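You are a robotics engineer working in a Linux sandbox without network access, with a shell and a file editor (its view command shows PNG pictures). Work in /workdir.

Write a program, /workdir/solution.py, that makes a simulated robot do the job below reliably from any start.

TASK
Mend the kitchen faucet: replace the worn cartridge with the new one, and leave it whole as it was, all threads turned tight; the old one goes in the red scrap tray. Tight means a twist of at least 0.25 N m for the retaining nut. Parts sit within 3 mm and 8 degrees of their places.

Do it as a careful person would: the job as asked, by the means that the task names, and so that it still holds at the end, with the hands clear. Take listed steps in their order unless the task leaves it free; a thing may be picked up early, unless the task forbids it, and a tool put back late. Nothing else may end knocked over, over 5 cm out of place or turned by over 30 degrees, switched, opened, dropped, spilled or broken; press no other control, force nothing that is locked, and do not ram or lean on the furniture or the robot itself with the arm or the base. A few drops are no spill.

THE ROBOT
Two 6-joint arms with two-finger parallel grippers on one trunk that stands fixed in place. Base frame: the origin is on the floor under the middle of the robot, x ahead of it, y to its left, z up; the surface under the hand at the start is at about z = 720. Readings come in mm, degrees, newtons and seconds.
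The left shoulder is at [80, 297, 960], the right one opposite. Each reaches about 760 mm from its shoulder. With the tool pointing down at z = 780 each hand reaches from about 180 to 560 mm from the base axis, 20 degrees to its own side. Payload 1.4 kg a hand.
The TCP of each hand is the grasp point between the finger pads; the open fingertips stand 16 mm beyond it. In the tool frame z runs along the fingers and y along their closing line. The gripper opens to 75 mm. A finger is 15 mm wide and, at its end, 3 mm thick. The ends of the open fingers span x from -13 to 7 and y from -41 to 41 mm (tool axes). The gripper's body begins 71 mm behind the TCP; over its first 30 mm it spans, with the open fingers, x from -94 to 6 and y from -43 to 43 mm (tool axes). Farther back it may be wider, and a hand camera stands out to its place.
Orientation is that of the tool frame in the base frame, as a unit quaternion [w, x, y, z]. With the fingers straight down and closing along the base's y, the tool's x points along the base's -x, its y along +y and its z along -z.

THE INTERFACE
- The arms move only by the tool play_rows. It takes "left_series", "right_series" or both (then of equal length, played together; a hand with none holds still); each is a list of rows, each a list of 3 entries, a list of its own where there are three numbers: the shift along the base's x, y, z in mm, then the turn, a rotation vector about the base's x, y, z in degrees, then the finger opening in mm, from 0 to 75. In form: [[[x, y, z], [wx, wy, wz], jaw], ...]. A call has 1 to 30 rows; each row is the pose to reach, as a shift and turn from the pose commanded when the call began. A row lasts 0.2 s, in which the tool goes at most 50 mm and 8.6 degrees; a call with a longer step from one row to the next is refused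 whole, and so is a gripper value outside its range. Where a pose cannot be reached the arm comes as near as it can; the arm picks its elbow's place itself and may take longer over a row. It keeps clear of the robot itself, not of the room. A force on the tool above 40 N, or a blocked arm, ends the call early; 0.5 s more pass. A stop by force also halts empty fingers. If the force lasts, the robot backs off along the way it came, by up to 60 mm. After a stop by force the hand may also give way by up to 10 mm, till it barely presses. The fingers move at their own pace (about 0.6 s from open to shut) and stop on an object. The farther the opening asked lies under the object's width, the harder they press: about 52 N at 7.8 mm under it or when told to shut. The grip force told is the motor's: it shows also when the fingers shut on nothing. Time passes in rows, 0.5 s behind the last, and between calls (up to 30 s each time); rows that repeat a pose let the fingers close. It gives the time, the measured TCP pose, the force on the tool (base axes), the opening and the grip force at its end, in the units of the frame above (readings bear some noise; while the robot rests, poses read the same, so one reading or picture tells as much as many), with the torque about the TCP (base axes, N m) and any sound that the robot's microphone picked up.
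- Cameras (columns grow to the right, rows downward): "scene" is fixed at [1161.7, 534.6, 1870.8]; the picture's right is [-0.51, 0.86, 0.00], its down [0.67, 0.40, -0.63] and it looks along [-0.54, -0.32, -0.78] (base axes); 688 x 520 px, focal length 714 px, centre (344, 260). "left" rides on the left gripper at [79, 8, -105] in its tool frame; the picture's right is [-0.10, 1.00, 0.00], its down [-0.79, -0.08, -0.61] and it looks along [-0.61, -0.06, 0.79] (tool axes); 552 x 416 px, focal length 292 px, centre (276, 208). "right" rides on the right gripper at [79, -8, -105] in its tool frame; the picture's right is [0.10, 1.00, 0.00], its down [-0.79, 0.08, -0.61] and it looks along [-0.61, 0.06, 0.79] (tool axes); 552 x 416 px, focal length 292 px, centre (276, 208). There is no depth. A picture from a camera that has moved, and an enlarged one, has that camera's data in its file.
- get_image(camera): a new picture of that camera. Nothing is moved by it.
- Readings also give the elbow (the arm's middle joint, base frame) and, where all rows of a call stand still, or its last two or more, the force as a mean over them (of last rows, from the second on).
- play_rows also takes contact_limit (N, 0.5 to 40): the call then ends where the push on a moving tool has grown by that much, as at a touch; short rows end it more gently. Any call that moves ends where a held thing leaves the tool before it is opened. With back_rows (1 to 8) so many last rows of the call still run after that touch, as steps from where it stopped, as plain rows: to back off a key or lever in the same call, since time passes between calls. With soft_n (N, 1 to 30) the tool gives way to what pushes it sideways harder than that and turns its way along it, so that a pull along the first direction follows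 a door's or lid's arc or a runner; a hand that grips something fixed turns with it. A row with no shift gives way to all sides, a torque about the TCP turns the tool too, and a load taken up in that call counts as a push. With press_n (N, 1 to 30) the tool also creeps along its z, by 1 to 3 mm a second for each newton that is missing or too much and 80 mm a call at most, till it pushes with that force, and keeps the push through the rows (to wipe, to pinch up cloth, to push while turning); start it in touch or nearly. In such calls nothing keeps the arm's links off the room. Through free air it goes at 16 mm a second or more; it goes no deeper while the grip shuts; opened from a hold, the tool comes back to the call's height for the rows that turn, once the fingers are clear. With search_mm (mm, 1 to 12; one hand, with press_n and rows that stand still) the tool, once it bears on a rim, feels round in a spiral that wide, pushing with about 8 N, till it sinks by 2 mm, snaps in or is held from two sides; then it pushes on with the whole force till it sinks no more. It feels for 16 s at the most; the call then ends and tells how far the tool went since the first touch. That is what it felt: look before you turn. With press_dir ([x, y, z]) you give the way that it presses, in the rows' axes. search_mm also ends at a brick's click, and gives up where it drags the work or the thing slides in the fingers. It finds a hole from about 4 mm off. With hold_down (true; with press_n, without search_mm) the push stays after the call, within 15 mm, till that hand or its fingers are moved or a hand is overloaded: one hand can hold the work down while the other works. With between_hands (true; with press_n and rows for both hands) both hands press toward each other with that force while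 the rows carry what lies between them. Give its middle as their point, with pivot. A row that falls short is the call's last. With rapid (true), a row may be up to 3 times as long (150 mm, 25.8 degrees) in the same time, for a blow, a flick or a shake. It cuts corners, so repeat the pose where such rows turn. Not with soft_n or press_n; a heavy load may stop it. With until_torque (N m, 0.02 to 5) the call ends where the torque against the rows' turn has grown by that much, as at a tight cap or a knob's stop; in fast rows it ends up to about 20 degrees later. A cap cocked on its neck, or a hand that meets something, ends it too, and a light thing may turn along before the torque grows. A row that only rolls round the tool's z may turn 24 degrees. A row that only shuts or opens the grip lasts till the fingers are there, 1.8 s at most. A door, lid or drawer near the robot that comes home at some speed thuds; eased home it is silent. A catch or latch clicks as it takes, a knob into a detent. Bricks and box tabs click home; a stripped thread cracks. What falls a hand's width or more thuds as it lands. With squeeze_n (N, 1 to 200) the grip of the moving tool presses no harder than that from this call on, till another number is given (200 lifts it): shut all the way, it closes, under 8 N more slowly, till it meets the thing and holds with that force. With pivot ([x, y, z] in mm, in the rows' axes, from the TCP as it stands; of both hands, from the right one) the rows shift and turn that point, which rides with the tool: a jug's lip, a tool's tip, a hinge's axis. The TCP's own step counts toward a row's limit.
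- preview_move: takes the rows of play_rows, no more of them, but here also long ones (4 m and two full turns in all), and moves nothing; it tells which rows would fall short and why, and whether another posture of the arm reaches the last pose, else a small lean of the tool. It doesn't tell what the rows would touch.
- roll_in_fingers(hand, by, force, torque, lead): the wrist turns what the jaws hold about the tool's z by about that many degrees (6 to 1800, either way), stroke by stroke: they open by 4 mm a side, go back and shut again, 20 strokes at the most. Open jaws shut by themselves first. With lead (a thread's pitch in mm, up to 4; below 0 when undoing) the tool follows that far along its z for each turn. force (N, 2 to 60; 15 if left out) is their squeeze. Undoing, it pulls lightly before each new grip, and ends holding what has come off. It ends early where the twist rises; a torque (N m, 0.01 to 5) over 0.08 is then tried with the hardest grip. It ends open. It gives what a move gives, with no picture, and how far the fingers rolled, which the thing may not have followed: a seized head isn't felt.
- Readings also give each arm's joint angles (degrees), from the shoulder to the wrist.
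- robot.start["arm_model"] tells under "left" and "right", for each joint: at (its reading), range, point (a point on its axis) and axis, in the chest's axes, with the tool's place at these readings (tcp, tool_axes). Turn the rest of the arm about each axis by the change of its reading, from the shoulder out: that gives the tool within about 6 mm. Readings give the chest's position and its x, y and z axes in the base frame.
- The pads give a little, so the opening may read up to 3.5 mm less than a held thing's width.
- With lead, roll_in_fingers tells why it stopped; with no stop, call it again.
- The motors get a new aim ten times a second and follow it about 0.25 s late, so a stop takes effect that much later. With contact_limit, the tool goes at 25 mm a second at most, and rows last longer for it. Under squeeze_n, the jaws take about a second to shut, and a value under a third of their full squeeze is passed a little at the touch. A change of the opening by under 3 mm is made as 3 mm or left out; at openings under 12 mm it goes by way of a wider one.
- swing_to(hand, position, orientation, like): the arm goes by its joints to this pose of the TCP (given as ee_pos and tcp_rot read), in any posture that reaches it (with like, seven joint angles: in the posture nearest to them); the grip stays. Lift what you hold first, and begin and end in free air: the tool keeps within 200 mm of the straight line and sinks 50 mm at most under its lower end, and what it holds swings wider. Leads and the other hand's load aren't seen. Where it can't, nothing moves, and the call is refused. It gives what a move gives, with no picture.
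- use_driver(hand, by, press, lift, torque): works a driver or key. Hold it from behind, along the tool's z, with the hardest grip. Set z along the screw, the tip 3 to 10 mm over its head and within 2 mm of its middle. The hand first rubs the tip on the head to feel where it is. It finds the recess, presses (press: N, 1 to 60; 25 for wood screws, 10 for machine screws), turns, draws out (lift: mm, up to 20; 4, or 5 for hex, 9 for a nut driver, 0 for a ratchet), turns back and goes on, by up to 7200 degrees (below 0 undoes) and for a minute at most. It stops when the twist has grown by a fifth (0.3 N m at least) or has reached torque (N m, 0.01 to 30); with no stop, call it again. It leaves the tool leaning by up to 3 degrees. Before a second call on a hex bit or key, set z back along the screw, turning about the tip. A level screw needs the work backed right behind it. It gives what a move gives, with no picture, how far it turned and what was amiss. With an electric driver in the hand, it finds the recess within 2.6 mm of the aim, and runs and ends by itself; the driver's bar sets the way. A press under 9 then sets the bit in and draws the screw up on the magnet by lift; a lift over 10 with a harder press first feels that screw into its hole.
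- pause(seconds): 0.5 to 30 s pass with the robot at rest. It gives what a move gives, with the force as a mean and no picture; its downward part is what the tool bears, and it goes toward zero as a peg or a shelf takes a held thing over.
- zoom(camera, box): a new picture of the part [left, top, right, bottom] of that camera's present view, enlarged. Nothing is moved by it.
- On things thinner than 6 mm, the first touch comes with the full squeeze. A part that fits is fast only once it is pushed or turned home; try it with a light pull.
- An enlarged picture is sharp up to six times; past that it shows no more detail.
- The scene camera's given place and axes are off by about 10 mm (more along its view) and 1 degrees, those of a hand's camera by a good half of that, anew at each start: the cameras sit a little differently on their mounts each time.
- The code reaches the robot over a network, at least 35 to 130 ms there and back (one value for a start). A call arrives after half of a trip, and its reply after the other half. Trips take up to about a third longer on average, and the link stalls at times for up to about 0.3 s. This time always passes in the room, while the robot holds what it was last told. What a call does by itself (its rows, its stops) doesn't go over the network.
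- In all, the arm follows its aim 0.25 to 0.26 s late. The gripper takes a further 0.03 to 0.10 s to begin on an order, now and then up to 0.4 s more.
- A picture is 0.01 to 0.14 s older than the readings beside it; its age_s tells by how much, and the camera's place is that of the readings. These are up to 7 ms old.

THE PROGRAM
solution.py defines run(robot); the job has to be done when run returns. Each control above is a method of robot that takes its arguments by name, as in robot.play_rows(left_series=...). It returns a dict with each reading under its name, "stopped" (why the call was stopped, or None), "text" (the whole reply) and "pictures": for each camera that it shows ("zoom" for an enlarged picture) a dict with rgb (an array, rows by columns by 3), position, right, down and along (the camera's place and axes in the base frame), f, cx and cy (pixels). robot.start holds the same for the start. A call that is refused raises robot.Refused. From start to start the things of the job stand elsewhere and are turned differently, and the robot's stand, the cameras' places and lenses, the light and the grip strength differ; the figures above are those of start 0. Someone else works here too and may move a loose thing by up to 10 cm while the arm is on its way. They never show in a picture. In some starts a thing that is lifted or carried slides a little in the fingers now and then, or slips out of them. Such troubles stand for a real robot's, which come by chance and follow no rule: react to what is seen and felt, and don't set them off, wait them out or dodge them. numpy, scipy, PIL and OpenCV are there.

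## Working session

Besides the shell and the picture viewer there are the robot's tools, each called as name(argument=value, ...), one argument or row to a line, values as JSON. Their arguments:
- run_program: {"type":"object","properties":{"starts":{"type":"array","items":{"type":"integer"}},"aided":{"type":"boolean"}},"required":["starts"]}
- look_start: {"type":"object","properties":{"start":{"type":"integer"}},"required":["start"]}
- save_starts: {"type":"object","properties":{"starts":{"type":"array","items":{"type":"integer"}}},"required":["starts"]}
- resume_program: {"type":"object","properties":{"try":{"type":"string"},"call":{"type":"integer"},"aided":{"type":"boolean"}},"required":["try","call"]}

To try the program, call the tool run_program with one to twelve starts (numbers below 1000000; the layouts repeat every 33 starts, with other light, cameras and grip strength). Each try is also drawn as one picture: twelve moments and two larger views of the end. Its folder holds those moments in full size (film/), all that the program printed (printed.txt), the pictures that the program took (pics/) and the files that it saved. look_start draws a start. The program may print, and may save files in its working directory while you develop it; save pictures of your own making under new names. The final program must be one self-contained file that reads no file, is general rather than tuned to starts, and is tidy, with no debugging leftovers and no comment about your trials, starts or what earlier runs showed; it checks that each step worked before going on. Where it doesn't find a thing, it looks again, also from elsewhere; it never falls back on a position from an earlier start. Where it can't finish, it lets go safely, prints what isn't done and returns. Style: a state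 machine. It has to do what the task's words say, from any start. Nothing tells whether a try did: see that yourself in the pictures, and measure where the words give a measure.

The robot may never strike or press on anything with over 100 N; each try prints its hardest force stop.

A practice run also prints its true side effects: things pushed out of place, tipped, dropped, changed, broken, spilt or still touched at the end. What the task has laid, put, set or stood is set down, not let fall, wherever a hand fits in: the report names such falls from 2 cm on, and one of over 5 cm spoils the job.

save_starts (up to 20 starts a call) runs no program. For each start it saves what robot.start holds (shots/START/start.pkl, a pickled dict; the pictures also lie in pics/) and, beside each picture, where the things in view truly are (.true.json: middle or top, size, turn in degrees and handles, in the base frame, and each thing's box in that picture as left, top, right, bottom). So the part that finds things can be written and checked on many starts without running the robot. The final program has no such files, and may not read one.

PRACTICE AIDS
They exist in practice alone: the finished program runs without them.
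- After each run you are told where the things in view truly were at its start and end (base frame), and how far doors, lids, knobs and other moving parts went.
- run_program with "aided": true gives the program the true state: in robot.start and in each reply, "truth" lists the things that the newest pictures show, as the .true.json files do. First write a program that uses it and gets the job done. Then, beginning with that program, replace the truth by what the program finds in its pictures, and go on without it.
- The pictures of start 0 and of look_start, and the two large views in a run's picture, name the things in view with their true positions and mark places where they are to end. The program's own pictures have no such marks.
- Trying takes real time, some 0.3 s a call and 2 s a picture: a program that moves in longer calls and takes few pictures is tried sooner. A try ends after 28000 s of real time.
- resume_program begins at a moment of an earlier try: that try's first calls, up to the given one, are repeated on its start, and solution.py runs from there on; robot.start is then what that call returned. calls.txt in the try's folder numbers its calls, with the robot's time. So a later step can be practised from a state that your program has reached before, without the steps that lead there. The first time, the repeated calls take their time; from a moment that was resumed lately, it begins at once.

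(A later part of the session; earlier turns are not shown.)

run_program(
  starts=[0,3,6,11,13,14,18,34,40,41,42,72],
)

```text
start 0: the program ran to its end; ended at 815 s after 416 calls; force stops 0; side effects: none; picture: runs/031_start0/film.png
truly, at the start (base frame, mm): new cartridge middle [425.0, 233.0, 760.0], turned 15.0 degrees; dome cover middle [480.0, 120.0, 817.0], turned 180.0 degrees; lever handle middle [480.0, 156.0, 857.0], turned 180.0 degrees; red scrap tray top [330.0, -30.0, 724.0], turned 177.0 degrees; scrap tray middle [330.0, -30.0, 737.0], turned 177.0 degrees; faucet leaflet middle [632.0, -142.0, 853.0], turned 173.0 degrees
truly, at the end (base frame, mm): dome cover middle [480.0, 120.0, 817.0], turned -169.0 degrees; lever handle middle [480.0, 156.0, 857.0], turned -180.0 degrees; worn cartridge middle [329.0, -29.0, 764.0], turned 131.0 degrees; red scrap tray top [330.0, -30.0, 724.0], turned 177.0 degrees; scrap tray middle [330.0, -30.0, 737.0], turned 177.0 degrees; short edge trim middle [707.0, 125.0, 740.0], turned -90.0 degrees; faucet leaflet middle [632.0, -142.0, 853.0], turned 173.0 degrees; long edge trim middle [759.0, 125.0, 740.0], turned -90.0 degrees
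The faucet is mended, and the worn cartridge is in the scrap tray.

start 3: the program ran to its end; ended at 840 s after 441 calls; force stops 0; side effects: none; picture: runs/031_start3/film.png
truly, at the start (base frame, mm): new cartridge middle [698.0, 76.0, 760.0], turned -36.0 degrees; dome cover middle [530.0, 220.0, 817.0], turned 180.0 degrees; lever handle middle [530.0, 256.0, 857.0], turned 180.0 degrees; red scrap tray top [380.0, 70.0, 724.0], turned 177.0 degrees; scrap tray middle [380.0, 70.0, 737.0], turned 177.0 degrees; faucet leaflet middle [662.0, -116.0, 853.0], turned -178.0 degrees
truly, at the end (base frame, mm): dome cover middle [530.0, 220.0, 817.0], turned -170.0 degrees; lever handle middle [530.0, 256.0, 857.0], turned 179.0 degrees; worn cartridge middle [378.0, 73.0, 764.0], turned 130.0 degrees; red scrap tray top [380.0, 70.0, 724.0], turned 177.0 degrees; scrap tray middle [380.0, 70.0, 737.0], turned 177.0 degrees; short edge trim middle [757.0, 225.0, 740.0], turned -90.0 degrees; long edge trim middle [809.0, 225.0, 740.0], turned -90.0 degrees; faucet leaflet middle [662.0, -116.0, 853.0], turned -178.0 degrees
The faucet is mended, and the worn cartridge is in the scrap tray.

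start 6: the program ran to its end; ended at 852 s after 456 calls; force stops 0; side effects: none; picture: runs/031_start6/film.png
truly, at the start (base frame, mm): new cartridge middle [669.0, 116.0, 760.0], turned -84.0 degrees; dome cover middle [530.0, 220.0, 817.0], turned 180.0 degrees; lever handle middle [530.0, 256.0, 857.0], turned 180.0 degrees; red scrap tray top [380.0, 70.0, 724.0], turned 177.0 degrees; scrap tray middle [380.0, 70.0, 737.0], turned 177.0 degrees; faucet leaflet middle [669.0, -116.0, 853.0], turned 175.0 degrees
truly, at the end (base frame, mm): dome cover middle [530.0, 220.0, 817.0], turned -180.0 degrees; lever handle middle [531.0, 256.0, 857.0], turned 179.0 degrees; worn cartridge middle [382.0, 72.0, 764.0], turned 121.0 degrees; red scrap tray top [380.0, 70.0, 724.0], turned 177.0 degrees; scrap tray middle [380.0, 70.0, 737.0], turned 177.0 degrees; short edge trim middle [757.0, 225.0, 740.0], turned -90.0 degrees; long edge trim middle [809.0, 225.0, 740.0], turned -90.0 degrees; faucet leaflet middle [669.0, -116.0, 853.0], turned 175.0 degrees
TROUBLE at call 225 new cartridge Trouble('the fingers have not got the new cartridge')
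The faucet is mended, and the worn cartridge is in the scrap tray.

start 11: the program ran to its end; ended at 499 s after 278 calls; force stops 0; side effects: none; picture: runs/031_start11/film.png
truly, at the start (base frame, mm): new cartridge middle [506.0, -81.0, 760.0], turned -58.0 degrees; dome cover middle [530.0, 70.0, 817.0], turned 180.0 degrees; lever handle middle [530.0, 106.0, 857.0], turned 180.0 degrees; red scrap tray top [380.0, -80.0, 724.0], turned 177.0 degrees; scrap tray middle [380.0, -80.0, 737.0], turned 177.0 degrees; faucet leaflet middle [693.0, -285.0, 853.0], turned -178.0 degrees
truly, at the end (base frame, mm): new cartridge middle [348.0, 68.0, 739.0], turned 174.0 degrees; nylon ring middle [292.0, 63.0, 724.0], turned -171.0 degrees; retaining nut middle [611.0, 212.0, 732.0], turned 155.0 degrees; limit ring middle [532.0, 214.0, 724.0], turned -159.0 degrees; dome cover middle [455.0, 211.0, 742.0], turned -162.0 degrees; lever handle middle [390.0, 139.0, 730.0], turned 178.0 degrees; worn cartridge middle [382.0, -79.0, 764.0], turned 139.0 degrees; red scrap tray top [380.0, -80.0, 724.0], turned 177.0 degrees; scrap tray middle [380.0, -80.0, 737.0], turned 177.0 degrees
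TROUBLE at call 253 new cartridge Slipped('a part slipped out of the fingers')
TROUBLE at call 260 new cartridge Trouble('the hand cannot get at the new cartridge')
TROUBLE at call 262 new cartridge Trouble('the hand cannot get at the new cartridge')
TROUBLE at call 264 new cartridge Trouble('the hand cannot get at the new cartridge')
TROUBLE at call 266 new cartridge Trouble('the hand cannot get at the new cartridge')
TROUBLE at call 268 new cartridge Trouble('the hand cannot get at the new cartridge')
TROUBLE at call 270 new cartridge Trouble('the hand cannot get at the new cartridge')
TROUBLE at call 272 new cartridge Trouble('the hand cannot get at the new cartridge')
TROUBLE at call 274 new cartridge Trouble('the new cartridge does not stay where it belongs')
TROUBLE at call 276 new cartridge Trouble('the new cartridge does not stay where it belongs')
Stopped, because the new cartridge does not stay where it belongs. Not done:
- mount the new cartridge
- mount the nylon ring
- mount the nut
- mount the limit ring
- mount the dome
- mount the lever

start 13: the program ran to its end; ended at 913 s after 520 calls; force stops 0; side effects: none; picture: runs/031_start13/film.png
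truly, at the start (base frame, mm): new cartridge middle [601.0, -100.0, 760.0], turned 16.0 degrees; dome cover middle [480.0, 70.0, 817.0], turned 180.0 degrees; lever handle middle [480.0, 106.0, 857.0], turned 180.0 degrees; red scrap tray top [461.0, -67.0, 724.0], turned -85.0 degrees; scrap tray middle [461.0, -67.0, 737.0], turned -85.0 degrees; faucet leaflet middle [563.0, -275.0, 853.0], turned -177.0 degrees
truly, at the end (base frame, mm): dome cover middle [480.0, 70.0, 817.0], turned -170.0 degrees; lever handle middle [481.0, 107.0, 857.0], turned 178.0 degrees; worn cartridge middle [463.0, -67.0, 764.0], turned -171.0 degrees; red scrap tray top [461.0, -67.0, 724.0], turned -85.0 degrees; scrap tray middle [461.0, -67.0, 737.0], turned -85.0 degrees; short edge trim middle [707.0, 75.0, 740.0], turned -90.0 degrees; long edge trim middle [759.0, 75.0, 740.0], turned -90.0 degrees; faucet leaflet middle [563.0, -275.0, 853.0], turned -177.0 degrees
TROUBLE at call 240 new cartridge Trouble('something is in the place meant for the new cartridge')
TROUBLE at call 243 new cartridge Trouble('something is in the place meant for the new cartridge')
TROUBLE at call 384 limit ring Trouble('the limit ring is not where it was')
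TROUBLE at call 391 limit ring Trouble('the limit ring is not where it was')
TROUBLE at call 398 limit ring Trouble('the limit ring is not where it was')
TROUBLE at call 405 limit ring Trouble('the limit ring is not where it was')
TROUBLE at call 412 limit ring Trouble('the limit ring is not where it was')
TROUBLE at call 419 limit ring Trouble('the limit ring is not where it was')
TROUBLE at call 426 limit ring Trouble('the limit ring is not where it was')
TROUBLE at call 433 limit ring Trouble('the limit ring is not where it was')
TROUBLE at call 461 dome Trouble('the dome is not where it was')
The faucet is mended, and the worn cartridge is in the scrap tray.

start 14: the program ran to its end; ended at 813 s after 441 calls; force stops 0; side effects: none; picture: runs/031_start14/film.png
truly, at the start (base frame, mm): new cartridge middle [624.0, -56.0, 760.0], turned -112.0 degrees; dome cover middle [430.0, 120.0, 817.0], turned 180.0 degrees; lever handle middle [430.0, 156.0, 857.0], turned 180.0 degrees; red scrap tray top [461.0, -25.0, 724.0], turned -170.0 degrees; scrap tray middle [461.0, -25.0, 737.0], turned -170.0 degrees; faucet leaflet middle [531.0, -236.0, 853.0], turned 178.0 degrees
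truly, at the end (base frame, mm): dome cover middle [430.0, 120.0, 817.0], turned 180.0 degrees; lever handle middle [431.0, 157.0, 857.0], turned 179.0 degrees; worn cartridge middle [459.0, -25.0, 764.0], turned -170.0 degrees; red scrap tray top [461.0, -25.0, 724.0], turned -170.0 degrees; scrap tray middle [461.0, -25.0, 737.0], turned -170.0 degrees; short edge trim middle [657.0, 125.0, 740.0], turned -90.0 degrees; faucet leaflet middle [531.0, -236.0, 853.0], turned 178.0 degrees; long edge trim middle [709.0, 125.0, 740.0], turned -90.0 degrees
TROUBLE at call 237 new cartridge Trouble('something is in the place meant for the new cartridge')
The faucet is mended, and the worn cartridge is in the scrap tray.

start 18: the program ran to its end; ended at 754 s after 400 calls; force stops 0; side effects: none; picture: runs/031_start18/film.png
truly, at the start (base frame, mm): new cartridge middle [522.0, -88.0, 760.0], turned 71.0 degrees; dome cover middle [480.0, 120.0, 817.0], turned 180.0 degrees; lever handle middle [480.0, 156.0, 857.0], turned 180.0 degrees; red scrap tray top [330.0, -30.0, 724.0], turned 177.0 degrees; scrap tray middle [330.0, -30.0, 737.0], turned 177.0 degrees; faucet leaflet middle [565.0, -235.0, 853.0], turned -178.0 degrees
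truly, at the end (base frame, mm): dome cover middle [480.0, 120.0, 817.0], turned 170.0 degrees; lever handle middle [479.0, 156.0, 857.0], turned -178.0 degrees; worn cartridge middle [333.0, -30.0, 764.0], turned 140.0 degrees; red scrap tray top [330.0, -30.0, 724.0], turned 177.0 degrees; scrap tray middle [330.0, -30.0, 737.0], turned 177.0 degrees; short edge trim middle [707.0, 125.0, 740.0], turned -90.0 degrees; long edge trim middle [759.0, 125.0, 740.0], turned -90.0 degrees; faucet leaflet middle [565.0, -235.0, 853.0], turned -178.0 degrees
The faucet is mended, and the worn cartridge is in the scrap tray.

start 34: the program ran to its end; ended at 781 s after 405 calls; force stops 0; side effects: none; picture: runs/031_start34/film.png
truly, at the start (base frame, mm): new cartridge middle [424.0, -4.0, 760.0], turned -120.0 degrees; dome cover middle [430.0, 120.0, 817.0], turned 180.0 degrees; lever handle middle [430.0, 156.0, 857.0], turned -180.0 degrees; red scrap tray top [280.0, -30.0, 724.0], turned 177.0 degrees; scrap tray middle [280.0, -30.0, 737.0], turned 177.0 degrees; faucet leaflet middle [572.0, -237.0, 853.0], turned -174.0 degrees
truly, at the end (base frame, mm): dome cover middle [430.0, 120.0, 817.0], turned 180.0 degrees; lever handle middle [430.0, 156.0, 857.0], turned 180.0 degrees; worn cartridge middle [282.0, -30.0, 764.0], turned 149.0 degrees; red scrap tray top [280.0, -30.0, 724.0], turned 177.0 degrees; scrap tray middle [280.0, -30.0, 737.0], turned 177.0 degrees; short edge trim middle [657.0, 125.0, 740.0], turned -90.0 degrees; faucet leaflet middle [572.0, -237.0, 853.0], turned -174.0 degrees; long edge trim middle [709.0, 125.0, 740.0], turned -90.0 degrees
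The faucet is mended, and the worn cartridge is in the scrap tray.

start 40: the program ran to its end; ended at 839 s after 455 calls; force stops 0; side effects: none; picture: runs/031_start40/film.png
truly, at the start (base frame, mm): new cartridge middle [641.0, 63.0, 760.0], turned -28.0 degrees; dome cover middle [530.0, 170.0, 817.0], turned 180.0 degrees; lever handle middle [530.0, 206.0, 857.0], turned 180.0 degrees; red scrap tray top [380.0, 20.0, 724.0], turned 177.0 degrees; scrap tray middle [380.0, 20.0, 737.0], turned 177.0 degrees; faucet leaflet middle [525.0, -170.0, 853.0], turned 177.0 degrees
truly, at the end (base frame, mm): dome cover middle [530.0, 170.0, 817.0], turned -180.0 degrees; lever handle middle [530.0, 206.0, 857.0], turned 180.0 degrees; worn cartridge middle [381.0, 19.0, 764.0], turned 131.0 degrees; red scrap tray top [380.0, 20.0, 724.0], turned 177.0 degrees; scrap tray middle [380.0, 20.0, 737.0], turned 177.0 degrees; short edge trim middle [757.0, 175.0, 740.0], turned -90.0 degrees; faucet leaflet middle [525.0, -170.0, 853.0], turned 177.0 degrees; long edge trim middle [809.0, 175.0, 740.0], turned -90.0 degrees
TROUBLE at call 69 dome Trouble('something is in the place meant for the dome')
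The faucet is mended, and the worn cartridge is in the scrap tray.

start 41: the program ran to its end; ended at 823 s after 448 calls; force stops 0; side effects: none; picture: runs/031_start41/film.png
truly, at the start (base frame, mm): new cartridge middle [491.0, -35.0, 760.0], turned 146.0 degrees; dome cover middle [530.0, 120.0, 817.0], turned 180.0 degrees; lever handle middle [530.0, 156.0, 857.0], turned 180.0 degrees; red scrap tray top [380.0, -30.0, 724.0], turned 177.0 degrees; scrap tray middle [380.0, -30.0, 737.0], turned 177.0 degrees; faucet leaflet middle [560.0, -206.0, 853.0], turned -179.0 degrees
truly, at the end (base frame, mm): dome cover middle [530.0, 120.0, 817.0], turned -172.0 degrees; lever handle middle [530.0, 156.0, 857.0], turned -180.0 degrees; worn cartridge middle [381.0, -28.0, 764.0], turned 130.0 degrees; red scrap tray top [380.0, -30.0, 724.0], turned 177.0 degrees; scrap tray middle [380.0, -30.0, 737.0], turned 177.0 degrees; short edge trim middle [757.0, 125.0, 740.0], turned -90.0 degrees; faucet leaflet middle [560.0, -206.0, 853.0], turned -179.0 degrees; long edge trim middle [809.0, 125.0, 740.0], turned -90.0 degrees
TROUBLE at call 382 dome Trouble('the dome is not where it was')
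The faucet is mended, and the worn cartridge is in the scrap tray.

start 42: the program ran to its end; ended at 799 s after 416 calls; force stops 0; side effects: none; picture: runs/031_start42/film.png
truly, at the start (base frame, mm): new cartridge middle [510.0, -19.0, 760.0], turned -135.0 degrees; dome cover middle [430.0, 120.0, 817.0], turned 180.0 degrees; lever handle middle [430.0, 156.0, 857.0], turned 180.0 degrees; red scrap tray top [280.0, -30.0, 724.0], turned 177.0 degrees; scrap tray middle [280.0, -30.0, 737.0], turned 177.0 degrees; faucet leaflet middle [589.0, -223.0, 853.0], turned -173.0 degrees; short edge trim middle [657.0, 125.0, 740.0], turned -90.0 degrees
truly, at the end (base frame, mm): dome cover middle [430.0, 120.0, 817.0], turned -178.0 degrees; lever handle middle [431.0, 157.0, 857.0], turned 178.0 degrees; worn cartridge middle [281.0, -29.0, 764.0], turned 149.0 degrees; red scrap tray top [280.0, -30.0, 724.0], turned 177.0 degrees; scrap tray middle [280.0, -30.0, 737.0], turned 177.0 degrees; short edge trim middle [657.0, 125.0, 740.0], turned -90.0 degrees; long edge trim middle [709.0, 125.0, 740.0], turned -90.0 degrees; faucet leaflet middle [589.0, -223.0, 853.0], turned -173.0 degrees; tee spacer middle [765.0, 170.0, 745.0], turned 180.0 degrees; tee spacer middle [765.0, 225.0, 745.0], turned 180.0 degrees
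The faucet is mended, and the worn cartridge is in the scrap tray.

start 72: the program ran to its end; ended at 915 s after 473 calls; force stops 0; side effects: none; picture: runs/031_start72/film.png
truly, at the start (base frame, mm): new cartridge middle [669.0, 116.0, 760.0], turned -84.0 degrees; dome cover middle [530.0, 220.0, 817.0], turned 180.0 degrees; lever handle middle [530.0, 256.0, 857.0], turned 180.0 degrees; red scrap tray top [380.0, 70.0, 724.0], turned 177.0 degrees; scrap tray middle [380.0, 70.0, 737.0], turned 177.0 degrees; faucet leaflet middle [669.0, -116.0, 853.0], turned 175.0 degrees
truly, at the end (base frame, mm): dome cover middle [530.0, 220.0, 817.0], turned 180.0 degrees; lever handle middle [530.0, 256.0, 857.0], turned 179.0 degrees; worn cartridge middle [379.0, 74.0, 764.0], turned 120.0 degrees; red scrap tray top [380.0, 70.0, 724.0], turned 177.0 degrees; scrap tray middle [380.0, 70.0, 737.0], turned 177.0 degrees; short edge trim middle [757.0, 225.0, 740.0], turned -90.0 degrees; long edge trim middle [809.0, 225.0, 740.0], turned -90.0 degrees; faucet leaflet middle [669.0, -116.0, 853.0], turned 175.0 degrees
TROUBLE at call 261 new cartridge Trouble('the new cartridge does not go on')
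The faucet is mended, and the worn cartridge is in the scrap tray.
```

```bash
cd /workdir; ls runs/031_start13 | grep -v pkl; cat dev/lg.py dev/show.py dev/pick.py; python dev/lg.py 31 13 372 402
```

```text
calls.txt
film
film.png
log.txt
pics
printed.txt
solution.py
"""lg.py run start first last [regex to drop]: compact log."""
import sys,re,glob
d=glob.glob('/workdir/runs/%03d_start%s'%(int(sys.argv[1]),sys.argv[2]))[0]; a,b=int(sys.argv[3]),int(sys.argv[4]); n=0
for l in open(d+'/log.txt'):
    m=re.match(r'\s*(?:#|== |fit@)(\d+)',l); n=int(m.group(1)) if m else n
    if a<=n<=b and not(len(sys.argv)>5 and re.search(sys.argv[5],l)):
        l=re.sub(r'\s+',' ',l).replace('[ ','[').replace(' ]',']').replace('advance/','').replace('look_at/faucet_in ','').replace('. ',' ').replace('.]',']').replace(',','').strip()
        print(l[:210])
"""show.py run start first_call last_call [cols width]: montage of the program's pictures with its fits."""
import sys; exec(open('/workdir/dev/hooks.py').read())
run,start,a,b=int(sys.argv[1]),sys.argv[2],int(sys.argv[3]),int(sys.argv[4]); cols,w=(int(x) for x in (sys.argv[5:7] or (4,490)))
M=module(); d=glob.glob('/workdir/runs/%03d_start%s'%(run,start))[0]
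F=pickle.load(open(d+'/fits.pkl','rb')) if os.path.exists(d+'/fits.pkl') else []
ims=[]
for v in views(M,run,start):
    if not a<=v.n<=b: continue
    im=overlay(M,v,[],'%d %s'%(v.n,v.who)); fs=[f for f in F if f[0]==v.n]
    best=[max(g,key=lambda f:f[2]) for g in ([f for f in fs if f[3]],[f for f in fs if not f[3]]) if g] if 'spot' not in v.who and 'overlook' not in v.who else fs
    for n,U,sc,g in best if not os.environ.get('RAW') else []:
        for u in U: cv2.circle(im,(int(u[0]*16-4),int(u[1]*16-4)),14,(255,0,255) if g else (0,255,0),-1,cv2.LINE_AA,3)
        if len(U): cv2.putText(im,'%.2f'%sc,(int(U[:,0].max()*2),int(U[:,1].mean()*2)),0,1,(255,0,255) if g else (0,255,0),2)
    ims.append(im)
step=max(1,-(-len(ims)//30)); mont(ims[::step],'/workdir/tmp/m.png',cols,w)
"""pick.py cols width run:start:call ...: montage of chosen pictures with fits."""
import sys; exec(open('/workdir/dev/hooks.py').read())
M=module(); ims=[]; cache={}
for a in sys.argv[3:]:
    run,start,n=a.split(':'); run=int(run); n=int(n)
    d=glob.glob('/workdir/runs/%03d_start%s'%(run,start))[0]
    if d not in cache: cache[d]=views(M,run,start),pickle.load(open(d+'/fits.pkl','rb'))
    V,F=cache[d]; v=min(V,key=lambda v:abs(v.n-n))
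    im=overlay(M,v,[],'%s:%d %s'%(start,v.n,v.who)); fs=[f for f in F if f[0]==v.n]
    best=[max(g,key=lambda f:f[2]) for g in ([f for f in fs if f[3]],[f for f in fs if not f[3]]) if g]
    for n,U,sc,g in best if not os.environ.get('RAW') else []:
        for u in U: cv2.circle(im,(int(u[0]*16-4),int(u[1]*16-4)),14,(255,0,255) if g else (0,255,0),-1,cv2.LINE_AA,3)
        if len(U): cv2.putText(im,'%.2f'%sc,(int(U[:,0].max()*2),int(U[:,1].mean()*2)),0,1,(255,0,255) if g else (0,255,0),2)
    ims.append(im)
mont(ims,'/workdir/tmp/m.png',int(sys.argv[1]),int(sys.argv[2]))
#372 692s tighten/regrip p [-3.8 -0.9 105.4] [23.9 19.5 0.2] e [-1.3 0.2 -1.4] F [2.0 -0.8 0.1] Mz 0.04 gap 69.4
#373 693s grip/rest p [-4.1 -1.3 105.4] [24 19.6 0.1] e [-1.5 -0.2 -1.4] F [-0.6 2.1 0.5] Mz 0.08 gap 48.3
#374 695s tighten p [-3.8 -0.9 105.4] [23.9 19.6 0.2] e [-1.3 0 -1.4] F [-0.5 0.4 -0.1] Mz 0.17 gap 48.3
#375 696s tighten p [-3.9 -0.8 105.5] [23.4 19.8 -0.1] e [-1.4 0 -1.3] F [2.3 -1.0 0.9] Mz 0.48 gap 48.3
#376 698s tighten p [-3.4 0.4 105.3] [22.4 20 -0.3] e [-0.9 1.1 -1.6] F [1.2 -2.2 0.7] Mz 0.69 gap 48.3
== 376 RELEASE nut [cpu 66]
#377 699s release/let_go p [-3.6 0.2 105.1] [22.3 20 -0.2] e [-1 0.9 -0.2] F [-0.5 -1.3 0.3] Mz 0.72 gap 48.3
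#378 700s grip/rest p [-3.4 0.5 104.8] [18.8 20 0.3] e [-0.7 1.2 -0.5] F [0.0 0.7 -0.3] Mz 0.05 gap 69.4
#379 702s release/back_off p [-12.7 -3.5 157.8] [18 20 0] e [0.4 0.4 -2.6] F [-0.4 0.0 0.2] Mz 0.02 gap 69.4
== 379 CHECK nut [cpu 66]
fit@380 group [1.89 -1.95 1.33] [0 -0.4 -0.4] score 0.83 n 297
fit@380 find/see [-0.09 -0.2 80.93] [22.8 -0.1 0.3] score 0.75 n 270
== 380 NEXT_STEP nut [cpu 68]
== 380 TAKE limit ring [cpu 68]
#381 707s take p [-25.9 127.8 78.6] [-9.2 15.5 0.3] e [0.8 -0.5 2.7] F [0.1 0.1 0.7] Mz 0.01 gap 57.5
fit@382 take/see [-17.1 124.37 -0.56] [109.8 -0.5 0.4] score 0.87 n 193
#383 710s take p [-21.9 124.9 22.3] [-9.6 15.2 0.3] e [-2.1 0.2 0.1] F [-1.4 0.5 0.3] Mz -0.05 gap 57.5
fit@384 take/see [-17.95 125.09 -0.56] [109.8 -0.4 0.4] score 0.48 n 191
!! TROUBLE Trouble('the limit ring is not where it was')
== 384 RECOVER limit ring [cpu 69]
#385 712s grip/rest p [-21.8 124.8 22.3] [-9.6 15.3 0.3] e [-2 0.1 0.1] F [-1.1 0.7 0.4] Mz 0.02 gap 57.5
#386 713s recover/back_off p [-27.9 125.7 76.3] [-9.6 15.6 0.3] e [0.3 -0.4 -1.7] F [1.1 1.1 -0.3] Mz 0.0 gap 57.5
== 386 CHECK limit ring [cpu 69]
fit@387 find/see [-16.67 124.52 0.14] [109.8 -0.5 0.3] score 0.86 n 193
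== 387 TAKE limit ring [cpu 69]
#388 716s take p [-27.4 126.1 76.7] [-9.6 15.5 0.3] e [-0.4 0.1 0.8] F [-0.3 0.3 0.2] Mz -0.02 gap 57.5
fit@389 take/see [-16.86 125.44 -0.62] [109.8 -0.5 0.3] score 0.88 n 193
#390 719s take p [-20.8 124.9 22.6] [-9.9 15.4 0.4] e [-1.3 -0.9 0.5] F [-1.1 -0.4 0.8] Mz 0.04 gap 57.5
fit@391 take/see [-17.81 125.84 -0.71] [109.8 -0.5 0.4] score 0.50 n 191
!! TROUBLE Trouble('the limit ring is not where it was')
== 391 RECOVER limit ring [cpu 69]
#392 721s grip/rest p [-20.8 124.9 22.5] [-9.9 15.4 0.4] e [-1.3 -0.9 0.4] F [-0.8 -0.2 0.3] Mz 0.04 gap 57.5
#393 722s recover/back_off p [-27.6 127 75.1] [-9.9 15.4 0.4] e [0.4 -0.1 -2.9] F [0.4 0.3 -1.3] Mz 0.0 gap 57.5
== 393 CHECK limit ring [cpu 69]
fit@394 find/see [-16.2 125.65 0.25] [109.8 -0.4 0.3] score 0.85 n 193
== 394 TAKE limit ring [cpu 70]
#395 725s take p [-25.1 127.1 77] [-9.8 15.5 0.3] e [1.5 -0.1 1] F [0.2 -0.7 1.0] Mz 0.0 gap 57.5
fit@396 take/see [-16.61 126.51 -0.36] [109.8 -0.5 0.4] score 0.87 n 193
#397 728s take p [-20.8 126.6 22.1] [-10.2 15.3 0.3] e [-1.5 -0.3 -0.3] F [0.4 0.4 0.2] Mz 0.01 gap 57.5
fit@398 take/see [-17.59 126.21 -0.58] [109.8 -0.6 0.4] score 0.49 n 190
!! TROUBLE Trouble('the limit ring is not where it was')
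== 398 RECOVER limit ring [cpu 70]
#399 730s grip/rest p [-20.8 126.6 22.1] [-10.2 15.3 0.3] e [-1.5 -0.3 -0.3] F [-1.3 -0.8 0.0] Mz 0.03 gap 57.5
#400 732s recover/back_off p [-27.5 127.3 75.1] [-10.3 15.6 0.3] e [0.2 -1 -3.1] F [1.0 0.3 -0.9] Mz 0.01 gap 57.5
== 400 CHECK limit ring [cpu 70]
fit@401 find/see [-16.58 125.18 0.05] [109.8 -0.5 0.2] score 0.87 n 192
== 401 TAKE limit ring [cpu 70]
#402 734s take p [-27.7 126.2 76.1] [-10.4 15.5 0.3] e [-0.7 -0.5 0.4] F [0.1 -0.5 0.8] Mz 0.04 gap 57.5
```

```bash
cd /workdir; python dev/lg.py 31 11 222 262
```

```text
fit@222 find/see [-148.16 -151.04 4.72] [49.5 0.3 -0.4] score 0.82 n 288
fit@222 see/cartridge_turn [-148.15 -151.08 4.7] [49.4 0.4 -0.4] score 0.82 n 288
== 222 NEXT_STEP worn cartridge [cpu 55]
== 222 TAKE new cartridge [cpu 55]
#223 419s take p [-41.3 -143.5 109.9] [-27.4 32.7 -0] e [0.5 -1.8 2.3] F [0.5 -0.1 0.0] Mz 0.01 gap 43.8
fit@224 take/see [-20.6 -148.73 0.46] [-146.9 0.1 0.3] score 0.81 n 291
fit@224 see/cartridge_turn [-20.56 -148.75 0.44] [-146.8 0.1 0.3] score 0.81 n 291
#225 423s take p [-28.1 -145.5 58.7] [-26.6 32.2 0] e [-1.4 0.1 1.3] F [-1.9 1.0 0.1] Mz 0.0 gap 43.8
fit@226 take/see [-21.63 -148.6 0.32] [-146.7 -0.1 0.3] score 0.67 n 292
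#227 424s take/settle p [-27.4 -146 55.5] [-26.6 32.2 0] e [-1.3 0.2 0.8] F [-1.6 1.3 0.5] Mz -0.01 gap 43.8
#228 425s take/settle p [-24.1 -147.4 56] [-26.4 32.5 -0.3] e [2 -1.3 1.3] F [-2.1 1.3 -0.1] Mz 0.0 gap 43.8
#229 426s take/settle p [-27.3 -145 52.1] [-26.4 31.9 -0.2] e [-1.2 1.2 -2.5] F [2.0 -1.3 -0.8] Mz 0.0 gap 43.8
#230 427s take/settle p [-27.3 -145.2 52.8] [-26.4 31.9 -0.2] e [-1.2 1 -1.8] F [1.2 -0.4 -1.2] Mz 0.03 gap 43.8
#231 429s grip/rest p [-26.4 -145.7 55.5] [-26.7 32.2 -0.1] e [-0.3 0.5 0.8] F [1.0 -0.9 1.0] Mz 0.04 gap 22.8
== 231 LIFT new cartridge [cpu 56]
#232 430s lift p [-26.9 -145.5 78.1] [-26.8 32 0] e [-0.7 0.7 -2.6] F [0.0 -0.1 -1.0] Mz -0.01 gap 22.8
fit@233 lift/see_held [-21.25 -149.15 23.8] [-147.4 -0.1 1.2] score 0.64 n 228
== 233 MOUNT new cartridge [cpu 57]
== 233 PUT_ASIDE new cartridge [cpu 57]
#234 437s put_aside p [-189.1 69.7 98.8] [-109.5 31 0.6] e [1.1 0.6 1.7] F [-0.5 0.0 -1.0] Mz 0.02 gap 22.8
fit@236 set_down/see_held [-190.11 64.34 44.45] [128.1 0 -0.1] score 0.66 n 230
#237 440s put_aside/set_down p [-189.8 67.7 65.2] [-108.1 30.9 0.7] e [0.6 -1.5 1.1] F [0.7 0.1 -1.1] Mz -0.01 gap 22.8
#238 443s set_down/press p [-190.9 67.6 54.9] [-108 31 0.6] e [-0.4 -1.6 -9.1] F [-0.2 0.5 -0.2] Mz 0.0 gap 22.8
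== 238 RELEASE new cartridge [cpu 59]
#239 444s release/let_go p [-191.1 67.7 56] [-108 31 0.6] e [-0.6 -1.5 1.1] F [0.8 0.7 -2.1] Mz -0.01 gap 22.8
#240 446s grip/rest p [-191.3 67.8 56.4] [-107.7 31 0.5] e [-0.8 -1.4 1.5] F [0.4 -1.2 0.1] Mz 0.01 gap 43.8
#241 447s release/back_off p [-187.4 83.7 107.2] [-107.6 30.9 0.7] e [-1.3 -1.4 -0.1] F [-0.4 0.1 -0.6] Mz 0.01 gap 43.8
== 241 CHECK new cartridge [cpu 59]
fit@242 find/see [-190.53 64.22 -0.79] [128.4 -0.2 0.4] score 0.77 n 291
fit@242 see/cartridge_turn [-190.58 64.18 -0.8] [126.3 -0.2 0.5] score 0.79 n 289
== 242 TAKE new cartridge [cpu 59]
#243 453s take p [-204.2 64.4 111.8] [-4 19.5 -0.6] e [-0.6 -0.8 2.5] F [-0.4 0.6 0.9] Mz 0.01 gap 43.8
fit@244 take/see [-188.5 65.44 -0.81] [127.5 -0.2 -0] score 0.80 n 294
fit@244 see/cartridge_turn [-188.5 65.47 -0.77] [127.8 -0.2 -0.1] score 0.81 n 294
#245 457s take p [-192.3 64.7 58.3] [-2.5 19.9 0.3] e [-0 -0.7 1.4] F [0.0 0.5 0.1] Mz 0.02 gap 43.8
fit@246 take/see [-188.88 65.99 -1.54] [128.3 -0.3 0] score 0.73 n 289
fit@246 see/cartridge_turn [-188.85 66 -1.59] [128.4 -0.3 0] score 0.73 n 290
#247 459s take/settle p [-192 64.7 55.1] [-2.2 19.8 0.4] e [-0.4 -1.2 1.7] F [0.2 -0.7 0.8] Mz 0.0 gap 43.8
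#248 460s take/settle p [-191.8 65.2 54.6] [-2.1 19.7 0.3] e [-0.2 -0.7 1.3] F [-1.3 0.5 0.2] Mz -0.02 gap 43.8
#249 461s take/settle p [-190.6 65.4 53.8] [-1.5 19.8 0.1] e [1 -0.5 0.4] F [-1.1 0.7 -0.2] Mz -0.04 gap 43.8
#250 463s grip/rest p [-190.7 65.3 53.7] [-1.6 19.9 0.1] e [0.9 -0.6 0.3] F [0.5 0.1 0.0] Mz -0.02 gap 22.6
== 250 LIFT new cartridge [cpu 61]
#251 464s lift p [-191.1 66.1 81] [-1.6 19.7 0.3] e [0.4 0.2 -2.4] F [0.1 -0.3 -1.2] Mz -0.04 gap 22.6
fit@252 lift/see_held [-189.77 66.08 26.37] [128.3 -0.6 -0.1] score 0.72 n 231
== 252 MOUNT new cartridge [cpu 61]
#253 466s mount p [-190.1 65.2 199.2] [-1.4 19.8 0.1] e [-187.8 66.9 42.2] F [0.1 0.3 -0.4] Mz -0.06 gap 0.0 stopped in row 4 (left hand): the held thing left the tool;
!! TROUBLE Slipped('a part slipped out of the fingers')
== 253 RECOVER new cartridge [cpu 61]
#254 468s grip/rest p [-190.1 65.3 199] [-1.4 19.8 0.1] e [0 0.1 -0.2] F [0.3 -0.2 -0.6] Mz -0.02 gap 44.1
== 254 CHECK new cartridge [cpu 61]
#255 470s find/overlook p [-222.5 90.4 201.4] [-29.4 0.2 0.2] e [1.2 0.2 0.4] F [-0.2 0.7 0.4] Mz 0.01 gap 44.1
#257 472s spotted/overlook p [-215.1 32.3 215.8] [-37.4 0.2 0] e [0.2 -1.3 -0.2] F [-0.2 0.7 0.4] Mz 0.01 gap 44.1
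fit@259 spotted/identify [-183.7 20.33 -1.96] [66.3 -0.1 0.2] score 0.20 n 291
fit@259 spotted/identify [-184.35 20.52 -1.92] [65.9 -0.1 0.3] score 0.21 n 292
fit@259 spotted/identify [-175.32 23.13 0.84] [67.5 -17.4 -12.5] score 0.26 n 299
fit@259 spotted/identify [-179.34 38.41 19.92] [154.1 89.9 -109.8] score 0.60 n 157
fit@259 spotted/identify [-179.24 38.34 19.6] [146.1 89.7 -117.9] score 0.61 n 158
fit@259 spotted/identify [-179.02 38.11 18.73] [172.5 80 -91.7] score 0.68 n 159
fit@260 spotted/see [-178.98 38.09 18.51] [172.5 79.9 -91.6] score 0.66 n 159
fit@260 see/cartridge_turn [-178.88 38.02 18.46] [172.8 77.5 -91.1] score 0.67 n 156
== 260 TAKE new cartridge [cpu 66]
!! TROUBLE Trouble('the hand cannot get at the new cartridge')
== 260 RECOVER new cartridge [cpu 66]
#261 479s grip/rest p [-215.1 32.3 215.7] [-37.4 0.1 -0] e [0.1 -0.8 -0.2] F [-1.0 0.4 -0.2] Mz 0.01 gap 44.1
== 261 CHECK new cartridge [cpu 66]
fit@262 find/see [-178.85 37.97 18.42] [-7 -77.7 90.9] score 0.65 n 195
fit@262 see/cartridge_turn [-178.9 38 18.35] [-7 -80.1 91] score 0.69 n 196
== 262 TAKE new cartridge [cpu 67]
!! TROUBLE Trouble('the hand cannot get at the new cartridge')
== 262 RECOVER new cartridge [cpu 67]
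```

```bash
cd /workdir; python dev/pick.py 3 650 31:13:382 31:13:384 31:13:391 31:11:256 31:11:259 31:11:262 31:13:461 31:41:382 31:13:240; cat tmp/fall.py
```

```text
exec(open('/workdir/tmp/plan.py').read().split("    try:")[0].replace("for s in [int(a) for a in sys.argv[1:]] or range(20):","for s in [int(sys.argv[1])]:"))
rng=np.random.default_rng(int(sys.argv[2]))
for part in [lever,dome,limit,nut,new]:
  keep=part.frame
  for up,_ in part.rests[1:]:
    for trial in range(3):
        while True:
            xy=rng.uniform([-180,-200],[150,150])
            if norm(xy)>120 and not S.in_tray(np.r_[xy,0],50) and clearance(np.array([[[*xy,0,30]]]),S.obstacles(part)*[1,1,0,1]+[0,0,1,0])[0]>15: break
        part.frame=upright([*xy,0],rng.uniform(0,360))@part.resting(up)
        o='%s up%s at%s head %.0f:'%(part.name,up.round(1),xy.round(),heading(part.frame[:3,0 if part is lever else 2])); t0=time.time()
        try:
          for k in range(4):
            if not part.fallen: break
            g,w=P.grasp(part,None); S.held,S.grasp=part,g; a.reply=dict(a.reply,left_finger_gap=w)
            T=part.frame@g
            line=min(abs((part.frame[:3,:3]@h[1])@T[:3,1]-1) for h in part.handles)
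            o+='\n      pick w%.0f %s z%.0f mis%.3f'%(w,hand_angles(T).round(),T[2,3],line)
            f=P.parking(); o+=' put %s %s up%s'%(f[:2,3].round(),hand_angles(f@g).round(),f[2,:3].round(2))
            best=max(part.rests,key=lambda r:r[0]@f[2,:3])[0]
            if part is not lever and abs(f[2,2])<0.6: best=unit(f[2,:3]*[1,1,0])
            v=np.cross(f[:3,:3]@best,UP); ang=np.degrees(np.arcsin(min(1,norm(v))))
            part.frame=pose(f[:3,3],turn(unit(v+1e-9)*ang)@f[:3,:3]); part.frame[2,3]-=apply(part.frame,part.shape.points)[:,2].min(); S.held=None
            o+=' falls %.0f'%ang
        except Trouble as e: o+=' TROUBLE %s'%e
        S.held=None
        print(o,' t%.0f'%(time.time()-t0))
  part.frame=keep
```

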